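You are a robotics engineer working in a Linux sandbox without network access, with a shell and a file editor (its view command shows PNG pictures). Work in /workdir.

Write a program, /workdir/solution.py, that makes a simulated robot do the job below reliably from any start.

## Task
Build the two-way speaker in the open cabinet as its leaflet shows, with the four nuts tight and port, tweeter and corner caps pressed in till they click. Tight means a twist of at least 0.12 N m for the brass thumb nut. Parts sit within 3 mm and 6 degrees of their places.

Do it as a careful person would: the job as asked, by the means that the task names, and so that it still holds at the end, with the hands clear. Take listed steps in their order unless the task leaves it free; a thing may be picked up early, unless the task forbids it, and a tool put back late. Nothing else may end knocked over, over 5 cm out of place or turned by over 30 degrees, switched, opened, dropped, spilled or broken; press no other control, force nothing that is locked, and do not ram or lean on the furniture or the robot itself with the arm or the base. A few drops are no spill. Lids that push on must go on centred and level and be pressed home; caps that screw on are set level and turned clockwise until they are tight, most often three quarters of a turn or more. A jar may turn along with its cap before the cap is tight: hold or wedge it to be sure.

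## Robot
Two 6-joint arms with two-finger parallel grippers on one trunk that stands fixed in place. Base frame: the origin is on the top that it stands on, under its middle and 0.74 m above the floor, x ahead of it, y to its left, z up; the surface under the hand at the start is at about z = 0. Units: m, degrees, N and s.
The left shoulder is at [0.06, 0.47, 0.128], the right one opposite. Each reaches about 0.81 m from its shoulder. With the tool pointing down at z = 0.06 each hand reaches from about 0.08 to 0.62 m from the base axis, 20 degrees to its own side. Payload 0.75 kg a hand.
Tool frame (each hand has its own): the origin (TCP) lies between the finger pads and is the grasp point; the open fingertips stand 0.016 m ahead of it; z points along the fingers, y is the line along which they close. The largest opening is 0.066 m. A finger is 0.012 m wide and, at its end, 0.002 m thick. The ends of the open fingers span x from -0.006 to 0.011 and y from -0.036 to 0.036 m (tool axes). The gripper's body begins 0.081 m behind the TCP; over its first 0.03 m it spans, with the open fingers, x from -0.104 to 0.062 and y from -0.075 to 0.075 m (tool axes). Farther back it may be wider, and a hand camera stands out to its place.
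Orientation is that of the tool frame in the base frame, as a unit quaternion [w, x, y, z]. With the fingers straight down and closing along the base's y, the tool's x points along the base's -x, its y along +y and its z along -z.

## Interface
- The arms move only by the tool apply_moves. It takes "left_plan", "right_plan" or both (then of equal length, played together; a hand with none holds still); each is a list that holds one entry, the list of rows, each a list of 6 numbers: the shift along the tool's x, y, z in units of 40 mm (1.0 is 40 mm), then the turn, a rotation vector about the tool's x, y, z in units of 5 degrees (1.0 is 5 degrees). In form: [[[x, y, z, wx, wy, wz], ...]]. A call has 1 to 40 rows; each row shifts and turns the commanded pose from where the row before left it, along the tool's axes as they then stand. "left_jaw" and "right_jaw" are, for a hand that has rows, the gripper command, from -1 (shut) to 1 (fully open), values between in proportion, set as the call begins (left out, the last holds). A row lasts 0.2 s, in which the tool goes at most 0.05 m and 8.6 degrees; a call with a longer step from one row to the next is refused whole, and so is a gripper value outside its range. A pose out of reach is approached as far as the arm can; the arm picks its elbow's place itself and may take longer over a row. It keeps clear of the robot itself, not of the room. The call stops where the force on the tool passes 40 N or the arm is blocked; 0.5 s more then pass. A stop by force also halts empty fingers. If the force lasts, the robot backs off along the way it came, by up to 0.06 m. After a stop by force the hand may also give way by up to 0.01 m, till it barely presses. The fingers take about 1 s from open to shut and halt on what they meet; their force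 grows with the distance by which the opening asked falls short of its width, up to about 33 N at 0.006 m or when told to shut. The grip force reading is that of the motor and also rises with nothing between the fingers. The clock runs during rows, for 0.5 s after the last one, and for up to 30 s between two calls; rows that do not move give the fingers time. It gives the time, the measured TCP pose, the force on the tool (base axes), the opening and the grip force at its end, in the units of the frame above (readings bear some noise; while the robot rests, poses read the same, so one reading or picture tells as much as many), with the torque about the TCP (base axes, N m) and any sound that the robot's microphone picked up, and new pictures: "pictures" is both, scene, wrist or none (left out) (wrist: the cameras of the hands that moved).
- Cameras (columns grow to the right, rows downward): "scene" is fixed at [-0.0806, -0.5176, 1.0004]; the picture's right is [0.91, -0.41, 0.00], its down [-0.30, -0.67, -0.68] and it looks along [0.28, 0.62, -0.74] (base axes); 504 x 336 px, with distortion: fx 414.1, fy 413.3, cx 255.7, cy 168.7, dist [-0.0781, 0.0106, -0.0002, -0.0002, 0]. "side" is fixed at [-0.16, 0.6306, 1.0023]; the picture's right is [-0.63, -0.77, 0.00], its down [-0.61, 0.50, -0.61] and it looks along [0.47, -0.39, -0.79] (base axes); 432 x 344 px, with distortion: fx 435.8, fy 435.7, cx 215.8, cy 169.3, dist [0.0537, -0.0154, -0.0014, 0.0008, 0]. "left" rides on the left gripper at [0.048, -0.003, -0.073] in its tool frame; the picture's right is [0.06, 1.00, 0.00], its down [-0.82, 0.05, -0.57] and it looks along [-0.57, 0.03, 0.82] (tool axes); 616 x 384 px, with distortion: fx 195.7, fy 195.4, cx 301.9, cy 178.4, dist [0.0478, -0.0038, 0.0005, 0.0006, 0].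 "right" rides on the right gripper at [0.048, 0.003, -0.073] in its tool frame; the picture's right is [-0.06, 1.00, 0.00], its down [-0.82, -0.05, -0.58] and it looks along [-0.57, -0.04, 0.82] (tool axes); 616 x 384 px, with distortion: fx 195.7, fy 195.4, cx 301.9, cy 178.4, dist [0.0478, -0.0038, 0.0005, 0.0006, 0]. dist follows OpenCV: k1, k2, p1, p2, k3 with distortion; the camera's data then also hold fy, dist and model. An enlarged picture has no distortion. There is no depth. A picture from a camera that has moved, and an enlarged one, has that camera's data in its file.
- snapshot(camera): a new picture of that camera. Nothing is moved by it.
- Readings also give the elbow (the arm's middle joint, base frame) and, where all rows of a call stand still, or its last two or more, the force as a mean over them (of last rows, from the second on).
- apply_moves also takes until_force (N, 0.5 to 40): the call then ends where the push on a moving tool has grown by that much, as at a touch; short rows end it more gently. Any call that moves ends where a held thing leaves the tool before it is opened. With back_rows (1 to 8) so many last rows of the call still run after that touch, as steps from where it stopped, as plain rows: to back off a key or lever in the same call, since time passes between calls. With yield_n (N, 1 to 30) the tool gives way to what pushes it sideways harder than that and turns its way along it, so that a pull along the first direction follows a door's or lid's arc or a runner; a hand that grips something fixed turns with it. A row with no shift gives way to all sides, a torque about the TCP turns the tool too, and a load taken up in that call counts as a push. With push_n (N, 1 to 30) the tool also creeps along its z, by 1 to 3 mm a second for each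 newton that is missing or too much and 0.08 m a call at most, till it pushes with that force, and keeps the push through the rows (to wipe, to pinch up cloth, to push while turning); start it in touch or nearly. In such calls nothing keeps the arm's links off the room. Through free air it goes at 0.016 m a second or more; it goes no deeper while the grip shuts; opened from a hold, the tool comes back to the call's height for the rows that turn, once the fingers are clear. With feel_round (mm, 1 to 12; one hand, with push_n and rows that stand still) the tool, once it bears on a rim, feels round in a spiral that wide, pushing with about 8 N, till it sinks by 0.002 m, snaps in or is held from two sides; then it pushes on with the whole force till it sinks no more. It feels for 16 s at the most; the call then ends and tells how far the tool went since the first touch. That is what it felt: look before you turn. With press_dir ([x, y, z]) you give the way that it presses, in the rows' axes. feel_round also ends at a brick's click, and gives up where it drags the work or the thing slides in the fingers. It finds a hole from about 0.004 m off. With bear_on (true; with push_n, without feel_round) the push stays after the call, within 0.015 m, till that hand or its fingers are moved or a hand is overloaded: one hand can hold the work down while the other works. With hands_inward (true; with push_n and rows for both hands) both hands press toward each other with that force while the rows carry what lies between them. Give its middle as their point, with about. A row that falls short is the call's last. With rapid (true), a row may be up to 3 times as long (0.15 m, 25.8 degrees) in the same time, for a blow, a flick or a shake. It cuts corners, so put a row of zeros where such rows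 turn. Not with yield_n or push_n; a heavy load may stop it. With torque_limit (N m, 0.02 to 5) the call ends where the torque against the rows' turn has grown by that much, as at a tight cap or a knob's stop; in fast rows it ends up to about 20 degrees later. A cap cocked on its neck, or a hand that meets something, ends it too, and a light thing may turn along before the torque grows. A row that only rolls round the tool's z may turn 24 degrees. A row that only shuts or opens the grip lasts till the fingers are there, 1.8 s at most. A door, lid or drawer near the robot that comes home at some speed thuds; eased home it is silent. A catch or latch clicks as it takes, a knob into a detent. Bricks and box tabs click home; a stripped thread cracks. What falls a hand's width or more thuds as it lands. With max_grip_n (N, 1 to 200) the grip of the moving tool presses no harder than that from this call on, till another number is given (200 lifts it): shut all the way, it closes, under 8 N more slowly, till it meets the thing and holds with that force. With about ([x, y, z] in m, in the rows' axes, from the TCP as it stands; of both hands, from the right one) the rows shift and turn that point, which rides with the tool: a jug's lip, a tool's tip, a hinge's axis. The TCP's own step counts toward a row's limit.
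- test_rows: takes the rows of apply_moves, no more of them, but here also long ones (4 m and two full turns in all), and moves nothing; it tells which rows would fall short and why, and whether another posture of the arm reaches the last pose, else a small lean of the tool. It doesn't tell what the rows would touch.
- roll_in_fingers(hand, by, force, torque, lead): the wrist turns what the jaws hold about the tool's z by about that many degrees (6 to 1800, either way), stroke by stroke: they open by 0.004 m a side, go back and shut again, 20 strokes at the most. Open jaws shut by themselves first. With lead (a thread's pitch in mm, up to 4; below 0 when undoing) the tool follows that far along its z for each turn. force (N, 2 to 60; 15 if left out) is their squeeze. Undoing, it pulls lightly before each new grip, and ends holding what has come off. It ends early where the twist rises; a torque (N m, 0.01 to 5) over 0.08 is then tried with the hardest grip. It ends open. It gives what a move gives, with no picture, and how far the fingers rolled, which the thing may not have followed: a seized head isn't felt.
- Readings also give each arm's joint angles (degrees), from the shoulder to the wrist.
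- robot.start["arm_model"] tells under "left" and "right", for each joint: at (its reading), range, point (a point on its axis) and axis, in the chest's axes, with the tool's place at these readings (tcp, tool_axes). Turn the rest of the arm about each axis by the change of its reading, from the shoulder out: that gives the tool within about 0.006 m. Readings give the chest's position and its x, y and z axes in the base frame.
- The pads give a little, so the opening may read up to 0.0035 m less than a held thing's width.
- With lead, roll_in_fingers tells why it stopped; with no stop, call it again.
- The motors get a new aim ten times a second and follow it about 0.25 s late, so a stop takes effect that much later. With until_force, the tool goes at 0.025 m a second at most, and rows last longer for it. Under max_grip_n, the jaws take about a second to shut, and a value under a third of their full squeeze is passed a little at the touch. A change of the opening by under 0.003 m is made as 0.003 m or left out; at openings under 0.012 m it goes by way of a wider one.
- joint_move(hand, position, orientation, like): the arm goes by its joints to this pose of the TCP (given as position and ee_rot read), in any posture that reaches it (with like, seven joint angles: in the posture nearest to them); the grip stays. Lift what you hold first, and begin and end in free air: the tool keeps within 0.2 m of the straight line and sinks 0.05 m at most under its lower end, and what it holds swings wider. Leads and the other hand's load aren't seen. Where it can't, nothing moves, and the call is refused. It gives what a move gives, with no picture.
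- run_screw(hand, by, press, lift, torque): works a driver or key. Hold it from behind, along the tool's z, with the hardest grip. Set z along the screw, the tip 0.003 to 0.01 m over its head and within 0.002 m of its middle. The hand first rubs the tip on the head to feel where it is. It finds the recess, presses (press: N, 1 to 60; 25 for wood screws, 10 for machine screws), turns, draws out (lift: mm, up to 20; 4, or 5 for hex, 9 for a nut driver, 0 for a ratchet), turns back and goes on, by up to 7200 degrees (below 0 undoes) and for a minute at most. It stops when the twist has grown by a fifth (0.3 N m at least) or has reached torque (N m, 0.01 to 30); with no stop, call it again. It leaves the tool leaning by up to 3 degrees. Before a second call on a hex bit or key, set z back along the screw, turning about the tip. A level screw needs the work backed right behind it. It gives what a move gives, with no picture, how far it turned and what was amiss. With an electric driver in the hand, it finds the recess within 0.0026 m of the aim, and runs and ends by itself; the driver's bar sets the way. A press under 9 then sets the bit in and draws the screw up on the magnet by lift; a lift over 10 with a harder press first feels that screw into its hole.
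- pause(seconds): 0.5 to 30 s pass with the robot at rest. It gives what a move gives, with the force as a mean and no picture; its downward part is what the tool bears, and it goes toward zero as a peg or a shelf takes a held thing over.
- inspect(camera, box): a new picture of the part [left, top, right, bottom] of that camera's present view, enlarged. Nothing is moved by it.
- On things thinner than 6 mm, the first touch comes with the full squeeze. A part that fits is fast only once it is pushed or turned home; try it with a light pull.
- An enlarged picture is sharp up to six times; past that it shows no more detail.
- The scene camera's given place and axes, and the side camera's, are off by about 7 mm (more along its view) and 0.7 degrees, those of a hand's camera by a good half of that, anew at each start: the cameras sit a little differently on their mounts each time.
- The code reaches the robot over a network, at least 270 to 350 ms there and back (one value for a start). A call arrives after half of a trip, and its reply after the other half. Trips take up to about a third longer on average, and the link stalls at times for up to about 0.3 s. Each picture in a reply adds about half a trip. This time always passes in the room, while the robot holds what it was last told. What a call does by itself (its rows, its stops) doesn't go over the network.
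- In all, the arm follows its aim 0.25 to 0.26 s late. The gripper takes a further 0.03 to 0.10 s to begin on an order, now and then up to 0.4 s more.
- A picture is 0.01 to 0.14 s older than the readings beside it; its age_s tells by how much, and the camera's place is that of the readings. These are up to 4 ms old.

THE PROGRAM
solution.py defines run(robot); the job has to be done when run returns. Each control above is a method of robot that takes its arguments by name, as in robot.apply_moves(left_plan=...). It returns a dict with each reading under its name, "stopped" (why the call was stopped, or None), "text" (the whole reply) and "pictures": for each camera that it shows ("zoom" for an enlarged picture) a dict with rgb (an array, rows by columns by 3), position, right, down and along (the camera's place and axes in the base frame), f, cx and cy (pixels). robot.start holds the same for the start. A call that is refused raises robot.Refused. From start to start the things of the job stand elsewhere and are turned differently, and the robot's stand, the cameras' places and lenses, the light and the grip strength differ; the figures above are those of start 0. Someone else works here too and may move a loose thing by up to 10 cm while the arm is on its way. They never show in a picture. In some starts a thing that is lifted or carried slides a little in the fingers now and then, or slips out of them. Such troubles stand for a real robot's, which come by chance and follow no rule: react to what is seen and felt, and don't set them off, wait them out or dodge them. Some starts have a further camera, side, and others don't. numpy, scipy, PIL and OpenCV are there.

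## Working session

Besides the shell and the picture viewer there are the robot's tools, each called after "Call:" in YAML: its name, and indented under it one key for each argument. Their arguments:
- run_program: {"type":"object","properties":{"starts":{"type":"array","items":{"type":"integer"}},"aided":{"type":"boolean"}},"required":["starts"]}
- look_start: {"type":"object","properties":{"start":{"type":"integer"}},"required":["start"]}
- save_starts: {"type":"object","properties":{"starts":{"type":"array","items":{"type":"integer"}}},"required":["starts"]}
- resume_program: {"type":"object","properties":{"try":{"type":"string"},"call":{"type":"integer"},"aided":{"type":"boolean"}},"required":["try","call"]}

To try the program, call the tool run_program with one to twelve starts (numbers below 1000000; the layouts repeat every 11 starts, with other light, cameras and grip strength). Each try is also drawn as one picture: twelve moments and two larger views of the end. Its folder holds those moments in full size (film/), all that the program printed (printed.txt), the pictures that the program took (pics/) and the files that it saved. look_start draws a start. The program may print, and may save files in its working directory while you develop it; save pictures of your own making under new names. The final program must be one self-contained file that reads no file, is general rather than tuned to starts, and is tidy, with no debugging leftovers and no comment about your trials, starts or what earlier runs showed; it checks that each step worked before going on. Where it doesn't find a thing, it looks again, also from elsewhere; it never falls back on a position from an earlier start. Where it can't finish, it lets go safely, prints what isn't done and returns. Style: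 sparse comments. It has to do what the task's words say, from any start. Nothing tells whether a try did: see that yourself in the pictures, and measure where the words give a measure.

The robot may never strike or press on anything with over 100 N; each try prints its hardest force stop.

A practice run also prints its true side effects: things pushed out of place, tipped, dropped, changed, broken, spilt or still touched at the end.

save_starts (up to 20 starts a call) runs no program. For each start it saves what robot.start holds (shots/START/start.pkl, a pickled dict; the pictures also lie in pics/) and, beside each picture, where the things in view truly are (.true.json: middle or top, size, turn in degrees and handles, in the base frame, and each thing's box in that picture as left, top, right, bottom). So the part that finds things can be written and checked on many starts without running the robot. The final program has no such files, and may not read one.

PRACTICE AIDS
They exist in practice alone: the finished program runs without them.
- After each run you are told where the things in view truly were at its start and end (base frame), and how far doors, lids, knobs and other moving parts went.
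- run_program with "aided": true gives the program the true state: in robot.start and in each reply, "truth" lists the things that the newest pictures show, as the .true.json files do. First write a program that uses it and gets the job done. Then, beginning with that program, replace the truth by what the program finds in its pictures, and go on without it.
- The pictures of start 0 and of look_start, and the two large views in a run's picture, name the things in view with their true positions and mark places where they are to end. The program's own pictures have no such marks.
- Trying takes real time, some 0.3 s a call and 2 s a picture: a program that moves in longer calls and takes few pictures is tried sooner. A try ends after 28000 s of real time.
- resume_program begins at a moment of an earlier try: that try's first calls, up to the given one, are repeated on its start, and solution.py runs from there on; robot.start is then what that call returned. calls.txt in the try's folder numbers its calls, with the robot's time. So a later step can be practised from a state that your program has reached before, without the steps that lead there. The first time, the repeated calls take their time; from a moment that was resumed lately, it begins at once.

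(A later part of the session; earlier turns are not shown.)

```bash
cd /workdir && cat src/p5_scout.py
```

```text
# ---------------------------------------------------------------- keeping track of the parts

SURVEY = {"right": [(90, -90), (260, -90), (430, -90), (600, -90)],
          "left": [(80, 190), (230, 160), (380, 160), (520, 180), (490, 450), (340, 450), (190, 450)]}


def perched(T):
    """Whether a loose part lies on top of the speaker."""
    return bool(T[2, 3] > 50)


def lying_spread(kind, T, doubt):
    """How far a loose part may be from a guess. The baffle can lie tipped on its rest, and anything on the speaker."""
    if kind is BAFFLE:
        return doubt * np.array([1, 1, .5, .008, .008, .01])
    rise, tip = (doubt / 3, .02 * doubt) if T[2, 3] > 5 else (.5, .002)
    return np.array([doubt, doubt, rise, tip, tip, .025 * doubt if kind.period else .001])


class Scout(Bench):
    def loose(self, kind):
        return [thing for thing in self.things if thing.kind.part is kind]

    def missing(self, kind):
        held = [arm.held for arm in (self.left, self.right) if arm.held]
        return kind.count - sum(thing.kind.part is kind for thing in self.things + self.fitted + held)

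    def outside(self, point):
        """How far a point lies outside the cabinet, as seen from above."""
        return self.cabinet.distance(np.r_[point[:2], 40])

    def aboard(self, T):
        """Whether a part lies in or on the speaker rather than on the bench."""
        return bool(perched(T) or self.outside(T[:3, 3]) < -8)

    def appearance(self, model, T):
        """A part's model for where it lies: on the speaker against any colour, in the cabinet partly behind walls."""
        local = inv(self.cabinet.T) @ T

        def walled(eye):
            edges = model(eye)
            return edges[covered(app(local, edges[:, :3]), app(local, eye), (57, 97), 80)]
        return model if not self.aboard(T) else plain(model) if perched(T) or self.has(BAFFLE) else walled

    def find_cabinet(self):
        cameras = [name for name in ("scene", "side") if name in self.robot.start["pictures"]]
        for needed in (.6, .25):
            views = [View(self.robot.snapshot(camera=name)["pictures"][name]) for name in cameras]
            found = [spot for view in views for spot in spots(view, table_shade([view]), CABINET, most=1)]
            score, T = max(found, key=lambda spot: spot[0], default=(0, None))
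            if score > needed:
                self.cabinet.T = T
                return
            for arm in (self.left, self.right):
                self.travel(arm, pose((330, 600 * arm.sign, 280), downward(0)))
        raise Trouble("the cabinet was not found")

    def overview(self, arm, target, heading=0., lean=(0, 0)):
        T = self.vantage(arm, np.r_[target[:2], 0], 370, heading, lean)
        if T is None:
            return []
        self.use(arm)
        self.travel(arm, T, **({} if arm.held else {"opening": FULL_OPENING}))
        view = View(self.robot.inspect(camera=arm.side, box=[162, 0, 442, 175])["pictures"]["zoom"], arm)
        keep('s', view)
        return [view]

    def survey(self, lean=(0, 0), earlier=()):
        views = list(earlier)
        for arm in (self.right, self.left):
            own = [view for target in SURVEY[arm.side] for view in self.overview(arm, target, 0, lean)]
            if arm.table is None:
                arm.table = table_shade(own)
            views += own
        back = [(550, y, 0) for y in range(0, 500, 50)]
        self.leaflet.find([view for view in views if view.shows(app(inv(view.eye), back)).any()])
        self.things = [self.cabinet]
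        for kind in KIT:
            self.identify(kind, views)
        self.rests += [Thing(BAFFLE, levelled(thing.T)) for thing in self.loose(BAFFLE)]
        return views

    def vacant(self, T):
        return not self.leaflet.covers(T[:3, 3]) and all(
            thing.distance(np.r_[T[:2, 3], thing.T[2, 3] + 3]) > 1 + 5 * (thing.height < 15) for thing in self.things)

    def in_sight(self, view, T):
        point, eye = app(inv(self.cabinet.T), [T[:3, 3], view.eye[:3, 3]])
        return not any(covered(point[None], eye, CABINET.shape, z)[0] for z in (45, FRONT))

    def identify(self, kind, views):
        """Adds the missing parts of a kind that these pictures show."""
        wanted = self.missing(kind)
        if wanted <= 0:
            return
        lift = 12 if kind is BAFFLE else 0
        hits = [(score, shifted(T, UP * lift), view) for view in views for score, T in spots(view, view.arm.table, kind)
                if score > (.3 if kind is BAFFLE else .45) and self.vacant(T)]
        places = []
        for score, T, view in sorted(hits, key=lambda hit: -hit[0]):
            place = next((p for p in places if norm(p[0][1][:2, 3] - T[:2, 3]) < np.min(kind.shape) + 8), None)
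            if place is None:
                places.append([(score, T, view)])
            else:
                place.append((score, T, view))
        verdicts = []
        for place in places[:wanted + 6]:
            fits = []
            for score, T, view in place[:3]:
                found = locate([view], kind.edges, T, lying_spread(kind, T, 8 if lift else 3), 4 if lift else 2)
                fits.append((found.share, found.T, view))
                if found.share > .75:
                    break
            share, T, view = max(fits, key=lambda entry: entry[0])
            if share > (.3 if place[0][0] > .85 else .5):
                verdicts.append((2 * place[0][0] + share, Thing(kind, T, view)))
            if sum(score > 2.6 for score, _ in verdicts) >= wanted:
                break
        verdicts.sort(key=lambda verdict: -verdict[0])
        log('identify', kind.name, [(round(float(m), 2), t.T[:2, 3].round(0)) for m, t in verdicts])
        self.things += [thing for _, thing in verdicts[:wanted]]
        self.traces += [Thing(kind, thing.T) for _, thing in verdicts[:wanted]]

    def identify_fallen(self, kind, views):
        """Adds a part that these pictures show lying in another way than upright."""
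        hits = [(score, Thing(stance, T, view)) for stance in kind.stances[1:] if stance in PATTERNS for view in views
                for score, T in spots(view, view.arm.table, stance)
                if score > .4 and self.vacant(T) and self.in_sight(view, T)]
        log('fallen', kind.name, [(round(float(m), 2), kind.stances.index(t.kind), t.T[:2, 3].round(0)) for m, t in hits])
        self.examine_hits(hits)

    def identify_inside(self, kind, views):
        """Adds a part that these pictures show lying in the open cabinet or across it, or the woofer in its hole."""
        lifts = {BAFFLE: (85, 95), WOOFER: (48, 57, 66)}.get(kind, () if self.has(BAFFLE) else (11, 21, 38, 58, 79))
        corners, hits = self.cabinet.corners()[:, :2], []
        taken = [app(self.cabinet.T, thing.T[:3, 3]) for thing in self.fitted if thing.kind is kind]
        for view, stance, lift in product(views, filter(PATTERNS.get, kind.stances), lifts):
            for _, T in spots(view, view.arm.table, stance, (corners.min(0), corners.max(0)), lift, 3):
                found = locate([view], stance.edges, T, lying_spread(stance, T, 7))
                at = found.T[:3, 3]
                if found.share > .5 and self.outside(at) < -18 and all(norm(at - other) > 22 for other in taken):
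                    hits.append((merit(found), Thing(stance, found.T)))
        log('inside', kind.name, [(round(float(m)), kind.stances.index(t.kind), gap(self.cabinet.T, t.T)[:3].round(0), round(tilt_of(t.T) / DEG)) for m, t in sorted(hits, key=lambda h: -h[0])[:6]])
        self.examine_hits(hits)

    def examine_hits(self, hits):
        """Adds the first of the likeliest few things that is really there."""
        tried = []
        for _, thing in sorted(hits, key=lambda hit: -hit[0]):
            if len(tried) < 3 and all(norm(thing.T[:3, 3] - place) > 15 for place in tried):
                tried.append(thing.T[:3, 3])
                self.things.append(thing)
                if self.examine(thing):
                    return

    def perches(self, near):
        """Where something dropped near this point may lie on the speaker: on its front, or in the woofer's cone."""
        places = [flat(x, y, FRONT) for x, y, _ in lattice((-63, -99), (64, 100), 18).reshape(-1, 3)]
        if self.has(WOOFER):
            places = [shifted(T, UP * 4 * (abs(T[:2, 3] - WOOFER_HOLE).max() < 47)) for T in places
                      if norm(T[:2, 3] - WOOFER_HOLE) > 33]
        places.sort(key=lambda T: norm(app(self.cabinet.T, T[:3, 3])[:2] - near[:2]))
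        cone = [flat(*WOOFER_HOLE, 0, angle * DEG) @ spot for angle in range(0, 360, 30)
                for spot in (pose((21, 0, 85.5), turn(1, -32 * DEG)), pose((16, 0, 80.5))) if self.has(WOOFER)]
        return [self.cabinet.T @ T for T in places[:36] + cone]

    def identify_perched(self, kind, near):
        """Adds a part that has fallen onto the speaker."""
        arm, places = self.left, self.perches(near)
        middle = np.mean(places, 0)[:3, 3]
        bearing = arm.bearing(middle)
        stand = self.vantage(arm, middle, 190 + kind.height, bearing, .3 * turn(2, bearing)[:2, 0])
        if stand is None:
            return
        self.use(arm)
        self.travel(arm, stand, opening=FULL_OPENING)
        view = self.look(arm, np.vstack([Thing(kind, T).corners() for T in places]), 1)
        taken = [Thing(thing.kind, self.cabinet.T @ thing.T) for thing in self.fitted if not thing.kind.period]
        hits = []
        for T, stance in product(places, kind.stances):
            score, _, found = self.fit_stance(view, stance, T)
            thing = Thing(stance, found.T)
            free = all(other.distance(thing.T[:3, 3] + 5 * UP) > 3 for other in taken)
            if score > 0 and free and abs(gap(T, thing.T)[2]) < 4.5 and self.outside(thing.T[:3, 3]) < 0:
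                hits.append((100 * found.share + 12 * coloured(view, thing), thing))
        log('perched', kind.name, [(round(float(m)), kind.stances.index(t.kind), gap(self.cabinet.T, t.T)[:3].round(0)) for m, t in sorted(hits, key=lambda h: -h[0])[:6]])
        keep('perch', view, T=T, kind=kind.name, cab=self.cabinet.T, near=near, fitted=[(t.kind.name, t.T) for t in self.fitted])
        self.examine_hits(hits)

    def search(self, kind, near=None):
        """Looks for a part that is missing: near where it was, then all over the bench."""
        self.upset.add(kind)
        known = len(self.loose(kind))
        for lean in ((0, 0), (.35, 0), (-.3, .3), (0, -.4)) if near is not None else ():
            views = self.overview(self.left if near[1] > 40 else self.right, near, 0, lean)
            for step in (self.identify, self.identify_fallen, self.identify_inside):
                step(kind, views)
                if len(self.loose(kind)) > known:
                    return
            if not any(lean) and self.has(BAFFLE) and kind is not WOOFER and self.outside(near) < 40:
                self.identify_perched(kind, near)
                if len(self.loose(kind)) > known:
                    return
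        for lean in ((0, 0), (.3, .25), (-.25, -.3)):
            views = self.survey(lean)
            for step in (self.identify_fallen, self.identify_inside):
                if self.missing(kind):
                    step(kind, views)
            if self.loose(kind):
                return
        raise Trouble(f"no {kind.name} was found")

    def examine(self, thing):
        """Finds out from close by how a part lies. Says whether it is there, and forgets it if it isn't."""
        part, middle = thing.kind.part, app(thing.T, UP * thing.height / 2)
        size = np.hypot(np.max(part.shape), part.height / 2)
        ground = thing.T if self.aboard(thing.T) else flat(*middle[:2])
        lean, needed = (.25, .68) if self.aboard(thing.T) and not self.has(BAFFLE) else (.4, .55)
        stands = [(arm, self.vantage(arm, middle, 130 + 2 * size, arm.bearing(middle) + turned,
                                     lean * turn(2, arm.bearing(middle) + aside)[:2, 0]))
                  for turned, aside in ((0, 0), (1, 1), (-1, -1)) for arm in
                  ((self.left, self.right) if middle[1] > 0 else (self.right, self.left))]
        best = Fit(ground), part
        for arm, T in [stand for stand in stands if stand[1] is not None][:3]:
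            self.use(arm)
            self.travel(arm, T, opening=FULL_OPENING)
            view = self.look(arm, middle + (1.2 * size + 8) * np.r_[np.eye(3), -np.eye(3)], 1)
            verdicts = sorted((self.fit_stance(view, stance, ground) for stance in part.stances), key=lambda v: -v[0])
            _, stance, found = verdicts[0]
            keep('examine', view, T=found.T, kind=part.name, stance=part.stances.index(stance), middle=middle)
            log('examine', part.name, [(part.stances.index(s), round(m), round(f.share, 2)) for m, s, f in verdicts], found.T[:2, 3])
            if found.share > best[0].share:
                best = found, stance
            if found.share > .7:
                break
        found, stance = best
        if found.share < needed:
            self.things.remove(thing)
            return False
        thing.kind, thing.height, thing.T, thing.examined = stance, stance.height, found.T, True
        return True

    def fit_stance(self, view, stance, ground):
        """How well a way of lying explains the picture: edges that are found count for it, the others against it."""
        spread = lying_spread(stance, ground, 5) * [1, 1, 1, 1, 1, 1.6]
        yaws = np.arange(0, stance.period, min(np.pi / 6, 14 / np.max(stance.shape))) if stance.period else [0]
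        guesses = [ground @ flat(0, 0, 0, yaw) for yaw in yaws]
        found = max((locate([view], self.appearance(stance.likeness, T), T, spread) for T in guesses), key=merit)
        return merit(found), stance, found

    def sight(self, arm, thing, doubt=4.):
        """Takes a close look at a loose part. Says whether it is still there."""
        view = self.look(arm, thing.corners(margin=2 * doubt), 1)
        model = self.appearance(thing.kind.edges, thing.T)
        found = locate([view], model, thing.T, lying_spread(thing.kind, thing.T, doubt))
        keep('sight', view, T=found.T, kind=thing.kind.name, stance=thing.kind.part.stances.index(thing.kind))
        log('sight', thing.kind.name, found.share, found.count, gap(thing.T, found.T)[:3])
        if found.share > .55:
            thing.T = found.T
        return found.share > .55

    # The speaker is followed by the edges of the cabinet or, once that is shut, of its front.

    def has(self, kind):
        return any(thing.kind is kind for thing in self.fitted)

    def speaker_edges(self, eye):
        if self.has(BAFFLE):
            front = [thing for thing in self.fitted if thing.kind in (TWEETER, PORT, WOOFER)]
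            edges = [rim((70., 110.), FRONT, -YELLOWER - .3 * LIGHTER, count=160, trim=4)]
            edges[0][facing(edges[0], eye), 9:12] = ANY
            edges += [rim(radius, FRONT, ANY, at, count) for kind, radius, at, count in
                      ((WOOFER, 40., WOOFER_HOLE, 48), (TWEETER, 17.5, TWEETER_HOLE, 24), (PORT, 16.4, PORT_HOLE, 24))
                      if not self.has(kind)]
            edges = np.vstack(edges + [moved(plain(thing.kind.edges), thing.T)(eye) for thing in front])
            edges = edges[edges[:, 2] > FRONT - 1]
            blockers = [thing for thing in self.fitted if thing.kind in (NUT, WASHER, CAP)]
        else:
            edges, blockers = cabinet_edges(eye), self.fitted
        for thing in blockers:
            local, top = inv(thing.T), 2 if thing.kind is BOARD else thing.kind.height
            edges = edges[~covered(app(local, edges[:, :3]), app(local, eye), np.add(thing.kind.shape, 3.), top)]
            if thing.kind is BLOCK:
                edges = edges[thing.distance(edges[:, :3]) > 6]
        foot = rim((70., 110.), 0, -LIGHTER, count=80, trim=4)
        return np.vstack([edges, foot[facing(foot, eye) & (norm(eye[:2]) > 250)]])

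    def comb(self, view, guess, stray, free=2e-4):
        """Searches a picture for the speaker, up to stray mm from the guess."""
        step = min(stray, 17)
        spread = [step, step, 200 * free, free, free, .008 * step]
        shifts = lattice([-stray + step] * 2, [stray] * 2, 2 * step).reshape(-1, 3)
        return max((locate([view], self.speaker_edges, shifted(guess, shift), spread, 3) for shift in shifts),
                   key=lambda found: found.count)

    def sight_speaker(self, arm, stray=0):
        """Says whether the hand's camera finds the speaker where it was thought to be."""
        view, guess = self.look(arm), levelled(self.cabinet.T)
        if arm.held:
            view.hide(arm.held.corners(view.tool @ arm.grip, 1))
        found = fit([view], self.speaker_edges, guess, [2.5, 2.5, .04, 2e-4, 2e-4, .015], 2.5)
        if found.share < .7:
            found = self.comb(view, guess, stray or 7)
        keep('speaker', view, T=found.T, fitted=[(t.kind.name, t.T) for t in self.fitted])
        log('speaker', found.share, found.rough, found.count, gap(guess, found.T)[:3], gap(guess, found.T)[3:] / DEG)
        if found.rough > (.55 if self.has(BAFFLE) and not stray else .7) and found.count > (40 if stray else 24):
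            self.cabinet.T = found.T
            return True
        return False

    # The fixed camera is too far off to tell where the speaker is, but it tells well how far it has moved.

    def watch(self, stray, free=2e-4):
        arm, error = self.left, np.eye(4) if self.scene_error is None else self.scene_error
        guess = error @ levelled(self.cabinet.T)
        view = self.look(None, self.cabinet.corners(guess, stray + 12), 1)
        view.hide(app(error @ arm.tool, hand_points(arm.opening)))
        if arm.held:
            view.hide(arm.held.corners(error @ arm.tool @ arm.grip))
        found = self.comb(view, guess, stray, free)
        keep('speaker', view, T=found.T, fitted=[(t.kind.name, t.T) for t in self.fitted])
        log('watch', stray, found.share, found.rough, found.count, gap(guess, found.T)[:3], gap(guess, found.T)[3:] / DEG)
        return found.T if found.rough > .68 and found.count > 40 else None

    def mark_speaker(self):
        seen = self.watch(51, .015) if self.scene_error is None else self.watch(3)
        if seen is not None:
            self.scene_error = seen @ inv(levelled(self.cabinet.T))

    def follow_speaker(self):
        """Says whether the fixed camera finds the speaker."""
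        for stray in (5, 119) if self.scene_error is not None else ():
            seen = self.watch(stray)
            if seen is not None:
                self.cabinet.T = levelled(inv(self.scene_error) @ seen)
                return True
        return False

    def find_speaker(self):
        """Looks for the speaker from high up, with the hand whose view is free."""
        self.follow_speaker()
        arm = self.right if self.left.held and self.left.held.kind in (BAFFLE, WOOFER) else self.left
        for turned, lean in ((0, (0, 0)), (0, (.3, .3)), (-1, (-.3, 0))):
            top = app(self.cabinet.T, (0, 0, 80))
            T = self.vantage(arm, top, 270, arm.bearing(top) + turned, lean)
            if T is None:
                continue
            self.use(arm)
            self.travel(arm, T)
            if self.sight_speaker(arm, 119):
                return self.use(self.left)
        raise Trouble("the cabinet was lost from sight")
```

```bash
cd /workdir && cat src/p7_build.py
```

```text
# ---------------------------------------------------------------- the job

class Seat:
    """A part's place in the cabinet's frame.

    The part starts to go in when it is entry above that place, and sinks by itself till it is rest above it.
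    A part that snaps in has a ledge to press on: the opening of the fingers for that, and the ledge's height.
    The camera sees the place best with the hand moved by peek along its x."""

    def __init__(self, kind, T, entry, rest=0., lean=0., post=None, ledge=None, peek=0.):
        self.kind, self.T, self.entry, self.rest = kind, T, entry, rest
        self.lean, self.post, self.ledge, self.peek = lean, post, ledge, peek


def on_posts(kind, places, z, entry, **more):
    """Seats that are turned so that the fingers close square to the diagonal, where they have room."""
    middle = np.mean(places, 0)
    poses = [flat(x, y, z, np.arctan2(np.sign(y - middle[1]), np.sign(x - middle[0]))) for x, y in places]
    return [Seat(kind, T, entry, peek=-10, **more) for T in poses]


SEATS = [Seat(BOARD, flat(0, -48, 13.4), 7.1),
         *(Seat(BLOCK, flat(26 * side, 60, 9, np.pi / 2), 5.6, lean=-7 * side * DEG) for side in (-1, 1)),
         Seat(BRACE, flat(0, 12, 48), 30.5, peek=10),
         Seat(BAFFLE, flat(0, 0, 80.4), 16.6),
         Seat(TWEETER, flat(*TWEETER_HOLE, 74.5), 14.3, rest=1.3, ledge=(39, 22.5)),
         Seat(PORT, flat(*PORT_HOLE, 49.3), 39.5, rest=1.3, ledge=(34, 48.1)),
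         Seat(WOOFER, flat(*WOOFER_HOLE, 47.2), 18.8),
         *on_posts(WASHER, STUDS, 92.4, 15.6, post=stud_edges),
         *on_posts(NUT, STUDS, 97.4, 10.6, rest=4.3, post=stud_edges),
         *on_posts(CAP, PINS, 89.6, 7.4, rest=1.3, post=pin_edges, ledge=(0, 12.5))]
PROBES = np.array([(.3, 0, 0), (.3, 0, 0), (1.2, 0, 0), (-.9, 0, 0), (.3, 1, 0), (.3, -1, 0)])
STROKE = 150 * DEG
TIGHT = .22


def sits(off):
    return norm(off[:3]) < 3 and off[2] < 1.7 and norm(off[3:]) < 5 * DEG


class Builder(Hands):
    def aim(self, seat, spin, height):
        """The left hand's pose that holds the part this high above its seat."""
        lean = pose(UP * BLOCK.shape[1] * abs(np.sin(seat.lean)), turn(0, seat.lean))
        return self.cabinet.T @ shifted(seat.T, height * UP) @ lean @ flat(0, 0, 0, spin) @ inv(self.left.grip)

    def ways_in(self, seat):
        """The turns and the least lean of the fingers at which the left hand reaches a seat without stretching."""
        arm, kind, T = self.left, seat.kind, self.cabinet.T @ seat.T
        ends = T, shifted(T, UP * self.height_over(seat))
        for bend in (54 * DEG, 45 * DEG, 0):
            for pitch in np.array([0] if kind is NUT else [0, -8, -16, -24, -32]) * DEG:
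                spins = []
                for spin in kind.spins(np.pi):
                    poses = [Grasp(arm, spin, 0, pitch).tool(kind, end) for end in ends]
                    if self.strain(arm, poses) < np.inf and arm.joints(poses[0])[2] > bend:
                        spins.append(spin)
                if spins:
                    return [(spin, pitch) for spin in (spins if kind is BAFFLE else kind.turns())]
        raise Trouble(f"the place of the {kind.name} is out of reach")

    def height_over(self, seat):
        return max(self.cabinet.height + 10 - seat.T[2, 3], seat.entry + (18 if seat.post else 10))

    @property
    def pitch(self):
        return self.seat_ways[0][1]

    def best_spin(self, seat, heights):
        def cost(spin):
            poses = [self.aim(seat, spin, height) for height in heights]
            camera = app(inv(self.cabinet.T) @ poses[0], (50, 0, 0))
            return self.strain(self.left, poses) + .5 * norm(camera[:2]) / 100

        spin = min(seat.kind.turns(np.pi), key=cost)
        if cost(spin) == np.inf:
            raise Setback(f"the place of the {seat.kind.name} is out of reach")
        return spin

    def sight_post(self, seat):
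        """Takes the aim from the stud or pin itself."""
        arm, foot = self.left, self.cabinet.T @ flat(*seat.T[:2, 3])
        view = self.look(arm, app(foot, [(x, y, z) for x, y in outline(8.) for z in (90, 108)]))
        view.hide(arm.held.corners(view.tool @ arm.grip))
        found = locate([view], seat.post, foot, [1.2, 1.2, .05, 2e-4, 2e-4, 1e-3], 1)
        keep('post', view, T=found.T, post=seat.post.__name__)
        log('post', found.share, found.count, gap(foot, found.T)[:3])
        if found.share > .7 and found.count > 20:
            self.cabinet.T = shifted(self.cabinet.T, found.T[:3, 3] - foot[:3, 3])

    def line_up(self, seat):
        """Looks at the part in the hand and at the speaker. Says whether the hand is still over the seat."""
        arm, before = self.left, self.cabinet.T
        self.check_held(arm)
        if tilt_of(pose(R=downward(0, self.pitch)) @ arm.grip) > 9 * DEG:
            raise Setback(f"the {seat.kind.name} hangs askew in the fingers")
        if seat.kind in (BAFFLE, WOOFER):
            if not self.follow_speaker() and self.scene_error is not None:
                self.scene_error = None
                self.find_speaker()
                return False
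        elif not self.sight_speaker(arm):
            self.find_speaker()
            return False
        if seat.post:
            self.sight_post(seat)
        return norm(app(self.cabinet.T, seat.T[:3, 3]) - app(before, seat.T[:3, 3])) < 8

    def bring_over(self, seat):
        """Brings the held part over its seat. Returns the spin at which it is to go in."""
        arm, above = self.left, self.height_over(seat)
        for attempt in range(4):
            spin = self.best_spin(seat, (0, above))
            self.travel(arm, self.aim(seat, spin, above) @ pose((seat.peek, 0, 0)))
            if self.line_up(seat):
                break
        else:
            raise Setback(f"the {seat.kind.name} could not be lined up with its place")
        if above > seat.entry + 25:
            arm.line(self.aim(seat, spin, above - 4), 4)
            arm.line(self.aim(seat, spin, seat.entry + 10), 9, rest=1)
            self.check_held(arm)
            before = self.cabinet.T
            seen = seat.kind not in (WOOFER, BRACE) and self.sight_speaker(arm)
            if seen and norm(gap(before, self.cabinet.T)[:2]) > 2.5:
                self.cabinet.T = before
        elif seat.post:
            arm.line(self.aim(seat, spin, seat.entry + 10), 6)
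        return spin

    def lower(self, seat, spin, height, pace):
        """Lowers the part, which may touch. Returns how far above that height it stays."""
        arm, goal = self.left, self.aim(seat, spin, height)
        arm.line(goal, pace, rest=1, free=False)
        miss = (inv(self.cabinet.T) @ arm.tool @ arm.grip - inv(self.cabinet.T) @ goal @ arm.grip)[:3, 3]
        log('lower', height, miss, arm.reply['left_ft_force'], arm.opening)
        return miss[2]

    def start_in(self, seat, spin):
        """A part that misses its way in is held up or tipped in the fingers. A washer may tip and still be on."""
        arm, grip = self.left, self.left.grip
        arm.settle(self.aim(seat, spin, seat.entry + 1), grip[:3, 3], .55 if seat.kind is WASHER else .8, 5, 3)
        for deep, lag in [(6, 3.2)] + [(13, 4.5)] * (seat.kind is BRACE):
            if self.lower(seat, spin, seat.entry - deep, 1.) > lag or not self.sight_held(arm):
                return False
            if tilt_of(inv(grip) @ arm.grip) > (17 if seat.kind is WASHER else 4) * DEG or gap(grip, arm.grip)[2] > 2:
                return False
        arm.grip = pose(arm.grip[:3, 3], grip[:3, :3])
        return True

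    def sink(self, seat, spin, height):
        """Says whether the part goes down as far as it should by itself."""
        lag, end = 0, seat.rest - 2
        while height > end and lag < 4.5:
            height = max(height - 12, end)
            lag = self.lower(seat, spin, height, 2.5)
        return height + lag < seat.rest + 2.3

    def insert(self, seat, probes):
        arm = self.left
        for attempt in range(4):
            spin = self.bring_over(seat)
            probe = arm.tool[:3, :3] @ next(probes) * (.85 if seat.post else 1.2)
            self.cabinet.T = shifted(self.cabinet.T, probe)
            entered = self.start_in(seat, spin) and self.sink(seat, spin, seat.entry - 6)
            self.cabinet.T = shifted(self.cabinet.T, -probe)
            if entered:
                return spin
            log('not in')
            arm.relax()
            arm.line(shifted(arm.tool, UP * (seat.T[2, 3] + seat.entry + 8 - (arm.tool @ arm.grip)[2, 3])), 4)
        raise Setback(f"the {seat.kind.name} would not go in")

    def clicked(self):
        return "snap" in self.left.sounds or "click" in self.left.sounds

    def press_home(self, seat, spin):
        """Sets the fingertips on top of the part, and presses harder and harder till there is a click."""
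        arm, (opening, ledge) = self.left, seat.ledge
        tip = np.array([7.5 if self.pitch else PAD, 0, TIP])
        T = self.cabinet.T @ seat.T @ pose(UP * (ledge + seat.rest), downward(spin, self.pitch)) @ pose(-tip)
        arm.line(shifted(T, 8 * UP), 4)
        arm.jaws(opening)
        arm.settle(shifted(T, 2 * UP), tip, 1., 5, 3)
        arm.line(shifted(T, -UP), 1., rest=1, free=False)
        for _ in range(10):
            if self.clicked() or arm.press(5, 3, 1):
                break
            log('press', app(inv(self.cabinet.T), app(arm.tool, tip)) - UP * ledge, arm.reply['left_ft_force'], arm.opening)
        arm.relax()
        arm.line(shifted(T, 6 * UP), 4)
        return self.clicked()

    def tighten(self, twists):
        """Turns a snug nut on in small steps. Says whether it is tight; None if it turns out to run freely.

        Past tight the fingers slide on it, and turning on then would wring them off it."""
        arm = self.left
        for step in range(12):
            arm.roll(5 * DEG, 6 * DEG)
            twists.append(arm.reply["left_moment"][2])
            borne = np.sum(np.array(twists) > .16)
            if step and (np.mean(twists[-2:]) > TIGHT or twists[-1] > TIGHT + .035 or borne > 5):
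                log('tight', twists)
                return True
            if step and twists[-1] < .04 and max(twists[-min(step + 1, 3):]) > .15:
                log('slid', twists)
                return False
        log('not tight', twists)
        return None

    def centre_on_nut(self, seat, rise=0.):
        """Brings the open fingers round a nut on its stud. They may have strayed, or have dragged the speaker along."""
        arm, nut = self.left, Thing(NUT, shifted(self.cabinet.T @ seat.T, 2 * UP))
        expected = app(nut.T, 9 * UP)
        if self.sight(arm, nut):
            self.cabinet.T = shifted(self.cabinet.T, (app(nut.T, 9 * UP) - expected) * (1, 1, 0))
        goal = app(self.cabinet.T @ seat.T, (0, 0, 5.5 + TIP + rise))
        miss = arm.tool[:3, 3] - goal
        log('stroke', miss, 'nut moved', app(nut.T, 9 * UP) - expected, 'in tool', app(inv(arm.tool), app(nut.T, 9 * UP)))
        if norm(miss[:2]) > 2 or abs(miss[2]) > 2.7:
            arm.settle(pose(goal, downward(yaw_of(arm.tool @ pose(R=downward(0))))), within=1.2, drop=3, tries=2)

    def screw_on(self, seat, twists):
        """Runs the nut down stroke by stroke. Says whether it is tight. twists holds what it has borne so far."""
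        arm = self.left
        arm.held, snug = None, bool(twists)
        for _ in range(16):
            if snug:
                tight, snug = self.tighten(twists), False
                if tight is not None:
                    return tight
            else:
                stopped = arm.roll(max(arm.q[5] + STROKE, DEG), 20 * DEG, torque_limit=.09)
                snug = bool(stopped) or arm.reply["left_moment"][2] > .14
            arm.jaws(NUT.width + 16)
            arm.roll(arm.q[5] - STROKE, 23 * DEG)
            self.centre_on_nut(seat)
            arm.jaws(0)
            if not self.grips(arm, NUT):
                break
        return False

    def sight_seat(self, seat, spin, views, frames):
        """How far the part's hold lies from where it belongs; None if the part isn't surely seen near there.

        The new picture counts together with the earlier views. frames holds the cabinet's pose in each."""
        kind, guess = seat.kind, seat.T @ flat(0, 0, 0, spin)
        twist, hold = .02 if kind.period else .001, pose(kind.hold[:3, 3])
        views.insert(0, self.look(self.left, Thing(kind, self.cabinet.T @ guess).corners(margin=15 if views else 5), 1))
        frames.insert(0, inv(views[0].eye) @ self.cabinet.T)
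        model = self.appearance(plain(kind.edges), self.cabinet.T @ guess)
        seated, raised = (locate(views, model, guess, [1.5, 1.5, rise, .015 * rise, .015 * rise, twist], 2, frames)
                          for rise in (.05, 2))
        for rise in np.array([.35, .7, 1]) * seat.entry if max(seated.share, raised.share) < .7 else ():
            found = locate(views, model, shifted(guess, UP * rise), [4, 4, 4, .08, .08, 3 * twist], 2, frames)
            raised = found if found.share > max(raised.share, seated.share + .15) else raised
        found = raised if raised.share > seated.share + .1 and raised.T[2, 3] > guess[2, 3] else seated
        off = gap(guess @ hold, found.T @ hold)
        log('seat both', seated.share, gap(guess, seated.T)[:3], raised.share, gap(guess, raised.T)[:3])
        keep('seat', views[0], T=self.cabinet.T @ found.T, kind=seat.kind.name, cab=self.cabinet.T, spin=spin)
        log('seat', seat.kind.name, found.share, found.count, off[:3], off[3:] / DEG)
        return off if found.share > (.55 if views[1:] else .7) and norm(off[:2]) < 12 else None

    def inspect_seat(self, seat, spin):
        """Looks at a part that was let go: from where the hand is and, if it doesn't seem to sit, from elsewhere."""
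        arm, off, views, frames = self.left, None, [], []
        for turned in (None, 0, 1.3):
            top = app(self.cabinet.T @ seat.T, UP * seat.kind.height)
            if turned is not None:
                T = self.vantage(arm, top, 140 + 1.5 * np.max(seat.kind.shape), arm.bearing(top) + turned)
                if T is None:
                    continue
                self.travel(arm, T)
            if self.sight_speaker(arm):
                off = self.sight_seat(seat, spin, views, frames)
            elif seat.kind is not BAFFLE:
                self.find_speaker()
            if off is not None and (sits(off) or views[1:]):
                break
        return off

    def deliver(self, seat, probes):
        """Puts the part into its seat, and returns its spin. If it slips out right over the seat, it may fall in."""
        arm = self.left
        try:
            return self.insert(seat, probes)
        except Setback:
            spin = min(seat.kind.turns(np.pi), key=lambda spin: norm(gap(arm.tool, self.aim(seat, spin, 0))[3:]))
            above = self.aim(seat, spin, self.height_over(seat) + 5)
            arm.jaws(0)
            if arm.opening > 3 or norm((arm.tool - above)[:2, 3]) > 15:
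                raise
        log('SETBACK lost over the seat')
        arm.held = None
        arm.line(above @ pose((seat.peek, 0, 0)), 8, rest=1)
        arm.jaws(seat.kind.width + 7)
        return spin

    def fasten(self, seat, spin, twists):
        """Screws the part on or presses it home if it needs that, and leaves it. Says whether it is fast."""
        arm = self.left
        fast = seat.kind is not NUT or self.screw_on(seat, twists)
        if seat.kind is not NUT:
            arm.relax()
        opening = min(max(arm.opening, seat.kind.width - 2) + 9, FULL_OPENING)
        self.let_go(arm, opening)
        above = shifted(arm.tool, UP * HOVER)
        if seat.ledge and not self.clicked():
            fast = self.press_home(seat, spin)
        arm.line(above, 8, rest=1, opening=opening)
        if seat.peek > 0:
            arm.line(above @ pose((seat.peek, 0, -10)), 8, rest=1)
        return fast

    def regrip(self, seat, spin, off):
        """Goes back to a part that lies so far off its place. Unless turning or pressing will do, it is lifted out."""
        arm, kind = self.left, seat.kind
        arm.grip = shifted(arm.grip, pad_point(kind) - app(arm.grip, kind.hold[:3, 3]))
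        goal = shifted(self.aim(seat, spin, 0), turn(2, yaw_of(self.cabinet.T @ seat.T) + spin) @ off[:3])
        if norm(gap(arm.tool, shifted(goal, HOVER * UP))[:3]) > 7:
            self.travel(arm, shifted(goal, HOVER * UP))
        if kind is NUT:
            self.centre_on_nut(seat, off[2])
            arm.jaws(0)
        elif not seat.ledge or off[2] > 4:
            arm.settle(goal, drop=12, tries=2)
            arm.jaws(0)
            if self.grips(arm, kind):
                arm.held = Thing(kind, arm.tool @ arm.grip)
                arm.line(shifted(arm.tool, UP * (seat.entry + 8)), 4, rest=1)
                self.sight_held(arm, 2.)

    def mount(self, seat, probes):
        arm, twists = self.left, []
        arm.sounds = ""
        for attempt in range(5):
            brought = bool(arm.held)
            if brought:
                spin = self.deliver(seat, probes)
            fast = bool(arm.held) == brought and self.fasten(seat, spin, twists)
            self.fitted.append(Thing(seat.kind, seat.T))
            self.cabinet.height = 110 if self.has(BAFFLE) else CABINET.height
            off = self.inspect_seat(seat, spin)
            if fast and off is not None and sits(off):
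                return
            self.fitted.pop()
            log('NOT SEATED', fast)
            if off is None:
                self.search(seat.kind, app(self.cabinet.T, seat.T[:3, 3]))
                raise Setback(f"the {seat.kind.name} is not in its place")
            if attempt < 4:
                self.regrip(seat, spin, off)
        raise Trouble(f"the {seat.kind.name} could not be made fast in its place")

    def install(self, seat):
        probes = cycle(PROBES)
        for attempt in range(10):
            try:
                if attempt:
                    self.recover()
                bare = not any(self.aboard(thing.T) for thing in self.loose(BAFFLE))
                if bare and attempt:
                    self.find_speaker()
                if bare and seat.kind in (BAFFLE, WOOFER):
                    self.mark_speaker()
                self.seat_ways = self.ways_in(seat)
                self.fetch(seat.kind)
                return self.mount(seat, probes)
            except Setback as setback:
                log('SETBACK', setback)
                trouble = setback
        raise Trouble(str(trouble))

    def prepare(self):
        for attempt in range(3):
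            try:
                self.find_cabinet()
                self.calibrate()
                self.mark_speaker()
                views = self.survey()
                if any(self.missing(kind) for kind in KIT if kind.height > 20):
                    self.survey((.3, .25), views)
                return
            except Setback as setback:
                log('SETBACK', setback)
                trouble = setback
        raise Trouble(str(trouble))

    def withdraw(self, arm):
        """Puts down whatever the hand holds, and takes it away."""
        if arm.held and arm.opening > 3:
            self.set_down(arm)
        self.let_go(arm, min(arm.opening + 9, FULL_OPENING))
        self.park(arm)


def run(robot):
    builder, to_do = Builder(robot), list(SEATS)
    try:
        builder.prepare()
        while to_do:
            builder.install(to_do[0])
            del to_do[0]
        print("The speaker is built.")
    except (Trouble, robot.Refused, np.linalg.LinAlgError) as trouble:
        print(f"Stopped: {trouble}. Not fitted: {', '.join(seat.kind.name for seat in to_do)}.")
    for arm in (builder.left, builder.right):
        try:
            builder.withdraw(arm)
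        except (Trouble, robot.Refused) as trouble:
            print(f"The {arm.side} hand is not clear: {trouble}.")
```

```bash
cd /workdir && cat src/p6_hands.py
```

```text
# ---------------------------------------------------------------- taking and putting down

PAD = 3.
HOVER = 32.
PITCHES = (0, -12, 12, -24, 24, -33, 33, -40, 40, -46, 46, -52)
SKEWS = (0, -12, 12, -24, 24)
SWINGS = (0, -10, 10, -22, 22, -36, 36)
BOXES = BLOCK.stances + BRACE.stances + BOARD.stances[1:]


def pad_point(kind):
    """The point between the fingertips that goes to the part's hold. A nut has to be on the wrist's axis."""
    return np.array([0 if kind is NUT else PAD, 0, TIP])


def open_width(kind):
    return min(kind.width + (14 if kind.part is BLOCK else 10), FULL_OPENING)


def depth(kind):
    """How far the fingertips go down beside the part."""
    return kind.height - kind.hold[2, 3] if kind is not BAFFLE else 7


def hover(kind):
    return max(HOVER, depth(kind) + 12)


def backed(T, by):
    return shifted(T, -by * T[:3, 2])


def pillars(shape, height, places):
    return [Thing(Kind("pillar", shape, height), flat(*at)) for at in places]


WALLS = (pillars((4.5, 110), 80, [(-65.5, 0), (65.5, 0)]) + pillars((70, 4.5), 80, [(0, -105.5), (0, 105.5)]) +
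         pillars((5, 14), 80, [(-57, 12), (57, 12)]) + pillars((9, 9), 80, PINS))


class Grasp:
    """A way to take a part: the turn about its upright, a skew of the fingers, and their lean forward and sideways."""

    def __init__(self, arm, spin, skew=0., pitch=0., cant=0.):
        self.arm, self.spin, self.skew, self.pitch, self.cant = arm, spin, skew, pitch, cant
        self.cost, self.room = 0., 0.

    def tool(self, kind, T):
        spin, sideways = flat(0, 0, 0, self.spin), abs(np.sin(self.cant))
        hold = kind.hold @ spin if kind.period > np.pi else spin @ kind.hold
        hold = T @ hold @ pose(-UP * sideways * kind.width / 2)
        R = hold[:3, :3] @ downward(self.skew, self.pitch) @ turn(0, self.cant)
        dip = max(np.sin(self.pitch) * (pad_point(kind)[0] - edge) for edge in (-1.8, 8.2))
        dip += sideways * open_width(kind) / 2
        floor = T[2, 3] + .5 if perched(T) else 0
        return pose(hold[:3, 3] + max(floor + 1.2 + dip - hold[2, 3], 0) * UP - R @ pad_point(kind), R)

    def grip(self, kind, T):
        """How the part will sit in the hand once the fingers have shut and turned its flat faces square to them."""
        tool, pad = self.arm.tool, pad_point(kind)
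        if kind in BOXES and (self.skew or self.cant):
            tool = pose(app(tool, pad), Grasp(self.arm, self.spin, 0, self.pitch).tool(kind, T)[:3, :3]) @ pose(-pad)
        grip = inv(tool) @ T @ flat(0, 0, 0, self.spin * (kind.period <= np.pi))
        return shifted(grip, [0, -app(grip, kind.hold[:3, 3])[1], 0])


class Hands(Scout):
    def strain(self, arm, poses):
        """How awkward these poses are for the arm; infinite if it can't take one of them."""
        if not all(arm.reaches(T, 2 * DEG) for T in poses):
            return np.inf
        q = arm.joints(poses[0])
        return abs(q[5]) + abs(q[3]) + 4 * max(50 * DEG - q[2], 0) + 4 * max(25 * DEG - q[4], 0)

    def neighbours(self, thing):
        """What the hand has to keep off when it takes this part."""
        others = [other for other in self.things if other is not thing]
        if not self.aboard(thing.T):
            return others
        posts = pillars(3., 97, PINS) + (pillars(3., 108, STUDS) if self.has(BAFFLE) else WALLS)
        posts += pillars(10., 103, [WOOFER_HOLE] * self.has(WOOFER))
        around = [Thing(other.kind, self.cabinet.T @ other.T)
                  for other in posts + self.fitted if other.kind is not BAFFLE]
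        return others[1:] + [other for other in around if other.distance(app(thing.T, 2 * UP)) > 0]

    def hand_room(self, T, opening, things):
        points = hand_points(opening, np.clip((np.pi - tilt_of(T)) / DEG * 2 - 48, 0, 26))
        swept = np.array([app(backed(T, by), points) for by in (0, 12, HOVER)])
        near = [thing for thing in things if thing.distance(T[:3, 3]) < 230]
        body = swept[0, points[:, 2] < -30]
        return min(self.room(swept, near).min(), self.room(body, self.rests).min(), body[:, 2].min())

    def clutter(self, view):
        """Where an overview shows neither bare bench nor a part of the kit, with a margin."""
        mask = (abs(shades(view.blurred(1.6)) - view.arm.table)[..., 1:] > (.08, .13)).any(-1).astype(np.uint8)
        for thing in self.things + self.traces:
            pixels = view.project(app(inv(view.eye), thing.corners(margin=5)))
            cv2.fillConvexPoly(mask, cv2.convexHull(np.clip(pixels, -9999, 9999).astype(np.int32)), 0)
        return cv2.dilate(cv2.erode(mask, np.ones((3, 3))), np.ones((17, 17)))

    def best_grasp(self, thing, grasps):
        kind, others, view = thing.kind, self.neighbours(thing), thing.view
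        clutter = None if view is None or kind is BAFFLE else self.clutter(view)
        for grasp in grasps:
            T = grasp.tool(kind, thing.T)
            grasp.cost = self.strain(grasp.arm, [T, shifted(T, 7 * UP), backed(T, hover(kind))])
            if grasp.cost == np.inf:
                continue
            widths = [open_width(kind)] + [kind.width] * self.aboard(thing.T)
            grasp.room = min(self.hand_room(T, width, others) for width in widths)
            grasp.cost += 1.2 * max(7 - grasp.room, 0) + (abs(grasp.pitch) / 8 + abs(grasp.cant) / 5) / DEG
            grasp.cost += abs(grasp.skew) / (6 if kind in BOXES else 60) / DEG
            grasp.cost += 5 * sum(norm(rotvec(R.T @ T[:3, :3])) < .5 for R in thing.failed)
            if clutter is not None:
                fingers = app(T, hand_points(open_width(kind)))
                X = app(inv(view.eye), fingers[fingers[:, 2] < OTHER_KIT.height])
                x, y = view.project(X[view.shows(X)]).astype(int).T
                grasp.cost += .35 * clutter[y, x].sum()
        return min((grasp for grasp in grasps if grasp.cost < np.inf), key=lambda grasp: grasp.cost, default=None)

    def useful_grasp(self, thing, room):
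        """A grasp with which the left hand can take the part to its seat or, if it has fallen over, tip it up."""
        kind, ways = thing.kind, self.seat_ways
        if kind.righted:
            tip = tilt_of(kind.body @ inv(kind.righted.body))
            ways = [(spin, tip / 2 - 7 * DEG) for spin in kind.turns()]
            ways += [(np.pi, -tip / 2 - 7 * DEG)] * (kind.period > np.pi)
        grasp = self.best_grasp(thing, [Grasp(self.left, spin, 0, pitch) for spin, pitch in ways])
        return grasp if grasp and grasp.room > room and len(thing.failed) < 2 else None

    def any_grasp(self, thing):
        kind = thing.kind
        boxy = kind in BOXES
        skews = SKEWS if boxy else range(-90, 90, 15) if kind in (BOARD, WOOFER) else (0,)
        for cants in ((0,), SKEWS):
            grasp = self.best_grasp(thing, [Grasp(arm, spin, skew * DEG, pitch * DEG, cant * DEG)
                                            for arm in (self.left, self.right) for spin in kind.spins()
                                            for skew in skews for pitch in PITCHES for cant in cants])
            if not boxy or grasp and grasp.room > 1:
                break
        if grasp is None or grasp.room < (-1 if self.aboard(thing.T) and not self.has(BAFFLE) else -6):
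            raise Trouble(f"the {kind.name} is out of reach")
        return grasp

    def take(self, thing, grasp):
        """Picks a part up. Says whether the hand holds it."""
        arm, kind = grasp.arm, thing.kind
        self.use(arm)
        self.travel(arm, backed(grasp.tool(kind, thing.T), hover(kind)), opening=open_width(kind))
        before = thing.T
        if not self.sight(arm, thing):
            self.things.remove(thing)
            self.search(kind.part, thing.T[:3, 3])
            return False
        if norm(thing.T[:2, 3] - before[:2, 3]) > 5:
            return False
        T = grasp.tool(kind, thing.T)
        arm.line(backed(T, depth(kind) + 6), 8, rest=1)
        miss = arm.settle(T, pad_point(kind), 1., min(depth(kind) + 1, 6), 3)
        high = (app(arm.tool, pad_point(kind)) - app(T, pad_point(kind)))[2]
        log('take', kind.name, arm.side, 'spin', grasp.spin / DEG, 'pitch', grasp.pitch / DEG, 'skew', grasp.skew / DEG, 'cant', grasp.cant / DEG, 'room', grasp.room, 'miss', miss, 'high', high)
        if miss > 3.5 or not -4 < high < 2.5:
            thing.failed.append(T[:3, :3])
            arm.line(backed(T, hover(kind)))
            return False
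        arm.grip = grasp.grip(kind, thing.T)
        thing.T = thing.T @ flat(0, 0, 0, grasp.spin * (kind.period <= np.pi))
        arm.jaws(0)
        log('shut', arm.opening, arm.reply[arm.side + '_finger_force'])
        if self.grips(arm, kind):
            arm.held = thing
            self.things.remove(thing)
            arm.line(shifted(arm.tool, 7 * UP), 4)
            self.edge_away(arm)
            arm.line(self.raised(arm, arm.tool, arm.tool[2, 3] + 22), 10, rest=1)
            if self.grips(arm, kind) and (self.sight_held(arm, 2.) or grasp.cant):
                return True
            arm.line(shifted(T, UP), 6)
            self.things.append(thing)
            arm.held = None
        thing.failed.append(T[:3, :3])
        thing.examined = False
        arm.jaws(open_width(kind))
        arm.line(backed(T, hover(kind)))
        return False

    def edge_away(self, arm):
        """Moves a part that has just left the ground away from a fixture on which it would catch going up."""
        if self.room(arm.held.corners(arm.tool @ arm.grip), []).min() < 3:
            goals = [shifted(arm.tool, length * turn(2, angle * DEG)[:, 0] + 2 * UP)
                     for length in (0, 8, 16, 24) for angle in range(0, 360, 30)]
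            arm.line(max(goals, key=lambda T: arm.reaches(T) * 99 + min(self.clearance(arm, [T]), 5)), 5)

    def grips(self, arm, kind):
        return -(12 if kind.part is BLOCK else 5) < arm.opening - kind.width < 2.5

    def sight_held(self, arm, doubt=1.):
        """Measures how the part sits in the fingers. It may have slid, or swung about the line between them."""
        thing, frames = arm.held, [inv(arm.mount)]
        model = self.appearance(plain(thing.kind.edges), arm.tool @ arm.grip)
        view = self.look(arm, thing.corners(arm.tool @ arm.grip, 2 * doubt), 1)
        spread = np.array([.8, .8, .5, .025, .025, .012 if thing.kind.period else .001]) * doubt
        found = fit([view], model, arm.grip, spread, 1.5 * doubt, frames)
        if found.share < .7:
            pivot = np.array([PAD, 0, TIP - depth(thing.kind) / 3])
            grips = [pose(pivot, turn(1, angle * DEG)) @ pose(-pivot) @ arm.grip for angle in SWINGS]
            view = self.look(arm, np.vstack([thing.corners(arm.tool @ grip, 4) for grip in grips[:5]]), 1)
            spread = np.maximum(spread, [3, 3, 3, .05, .05, 0])
            other = max((locate([view], model, grip, spread, 2, frames) for grip in grips), key=merit)
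            found = other if other.share > found.share + .1 and other.count > max(found.count, 15) else found
        keep('held', view, grip=found.T, guess=arm.grip, kind=thing.kind.name, stance=thing.kind.part.stances.index(thing.kind))
        log('held', thing.kind.name, found.share, found.count, gap(arm.grip, found.T)[:3], gap(arm.grip, found.T)[3:] / DEG)
        if found.share > .5:
            arm.grip = found.T
        return found.share > .5

    def check_held(self, arm):
        if not (self.grips(arm, arm.held.kind) and self.sight_held(arm)):
            raise Setback(f"the {arm.held.kind.name} is not where it was in the fingers")

    def let_go(self, arm, opening):
        arm.jaws(opening)
        arm.held = None

    def free_place(self, arm):
        """A place for the held part from which the left hand can take it as it needs to."""
        thing, kind = arm.held, arm.held.kind
        grid = lattice((110, -90), (500, 530 - np.max(kind.shape)), 20).reshape(-1, 3)
        foot = np.array([(x, y, 4) for scale in (1, .5) for x, y in outline(np.multiply(kind.shape, scale), count=24)])
        away = norm(grid - thing.T[:3, 3])
        far = np.maximum(norm(grid[:, :2] - self.left.shoulder[:2]) - 460, 0) / 25 + away / 300
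        far += np.maximum(norm(grid[:, :2] - arm.shoulder[:2]) - 560, 0) / 25 + 6 * (away < 60) * bool(thing.failed)
        unfit = thing.failed or self.aboard(thing.T) or kind.part in self.upset and kind.part.stances[1:]
        places = [] if unfit else [(0, thing.T)]
        for yaw in np.arange(0, 360, 30) * DEG:
            room = self.room(grid[:, None] + app(flat(0, 0, 0, yaw), foot), self.things + self.rests).min(1)
            cost = far + np.maximum(35 - np.minimum(room, self.cabinet.distance(grid + 4 * UP) - 70), 0) / 3
            places += [(cost[k], flat(*grid[k, :2], 0, yaw)) for k in np.flatnonzero(room > 6)]
        best, weighed = (np.inf, None), 0
        for cost, T in sorted(places, key=lambda place: place[0])[:3000]:
            tool = T @ inv(arm.grip)
            if cost < best[0]:
                cost += self.strain(arm, [tool, shifted(tool, 25 * UP)])
            if cost < best[0]:
                cost += 2 * max(8 - self.hand_room(tool, open_width(kind), self.things), 0)
            if cost < best[0]:
                extra = self.regrasp_cost(kind, T)
                weighed += extra < 100
                best = min(best, (cost + extra, T), key=lambda place: place[0])
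            if kind.righted and weighed > 50:
                break
        if best[1] is None:
            raise Trouble("there is no free place on the bench")
        return best[1]

    def regrasp_cost(self, kind, T):
        """How hard it is to take a part up from there. One that lies on its side may roll a little first."""
        grasp = self.useful_grasp(Thing(kind, T), 4)
        if not grasp or not kind.righted:
            return 0 if grasp else 100
        rolled = [self.useful_grasp(Thing(kind, T @ flat(0, 9 * side, 0, .1 * side)), 2.5) for side in (-1, 1)]
        return grasp.cost + max(14 - grasp.room, 0) / 2 + 8 * rolled.count(None)

    def set_down(self, arm):
        thing, T = arm.held, self.free_place(arm)
        self.travel(arm, shifted(T, 22 * UP) @ inv(arm.grip))
        self.sight_held(arm)
        if arm.opening < 3:
            raise Setback(f"the {thing.kind.name} is gone from the fingers")
        arm.line(shifted(T, 4 * UP) @ inv(arm.grip), 6)
        arm.line(shifted(T, -.7 * UP) @ inv(arm.grip), 1.5)
        rest = arm.tool @ arm.grip
        log('set down', thing.kind.name, rest[:3, 3])
        self.let_go(arm, max(open_width(thing.kind), arm.opening + 11))
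        self.things.append(Thing(thing.kind, pose((*rest[:2, 3], T[2, 3]), T[:3, :3])))
        arm.line(backed(arm.tool, hover(thing.kind)), 10)

    def recover(self):
        """Empties the hands after a setback, and looks for what has fallen."""
        for arm in (self.left, self.right):
            thing = arm.held
            arm.jaws(0 if thing else arm.opening)
            if thing and arm.opening > 3:
                self.set_down(arm)
            elif thing:
                arm.held = None
                self.search(thing.kind.part, arm.tool[:3, 3])

    def fetch(self, kind):
        """Gets a part of this kind into the left hand, held in one of the ways that reach its seat."""
        for attempt in range(18):
            if not self.loose(kind):
                self.search(kind)
            thing = min(self.loose(kind),
                        key=lambda thing: (not self.aboard(thing.T), norm(thing.T[:3, 3] - self.left.shoulder)))
            if kind in self.upset and kind.stances[1:] and not (thing.examined or self.examine(thing)):
                self.search(kind, thing.T[:3, 3])
                continue
            useful = self.useful_grasp(thing, 2.5)
            grasp = useful or self.any_grasp(thing)
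            arm, stance = grasp.arm, thing.kind
            if not self.take(thing, grasp):
                continue
            square = arm is self.left and not (grasp.skew or grasp.cant)
            if not stance.righted and square and (grasp.spin, grasp.pitch) in self.seat_ways:
                return
            if useful:
                arm.grip = arm.grip @ stance.body @ inv(stance.righted.body)
                arm.held = Thing(stance.righted, thing.T)
            self.set_down(arm)
        raise Trouble(f"the {kind.name} could not be picked up")
```

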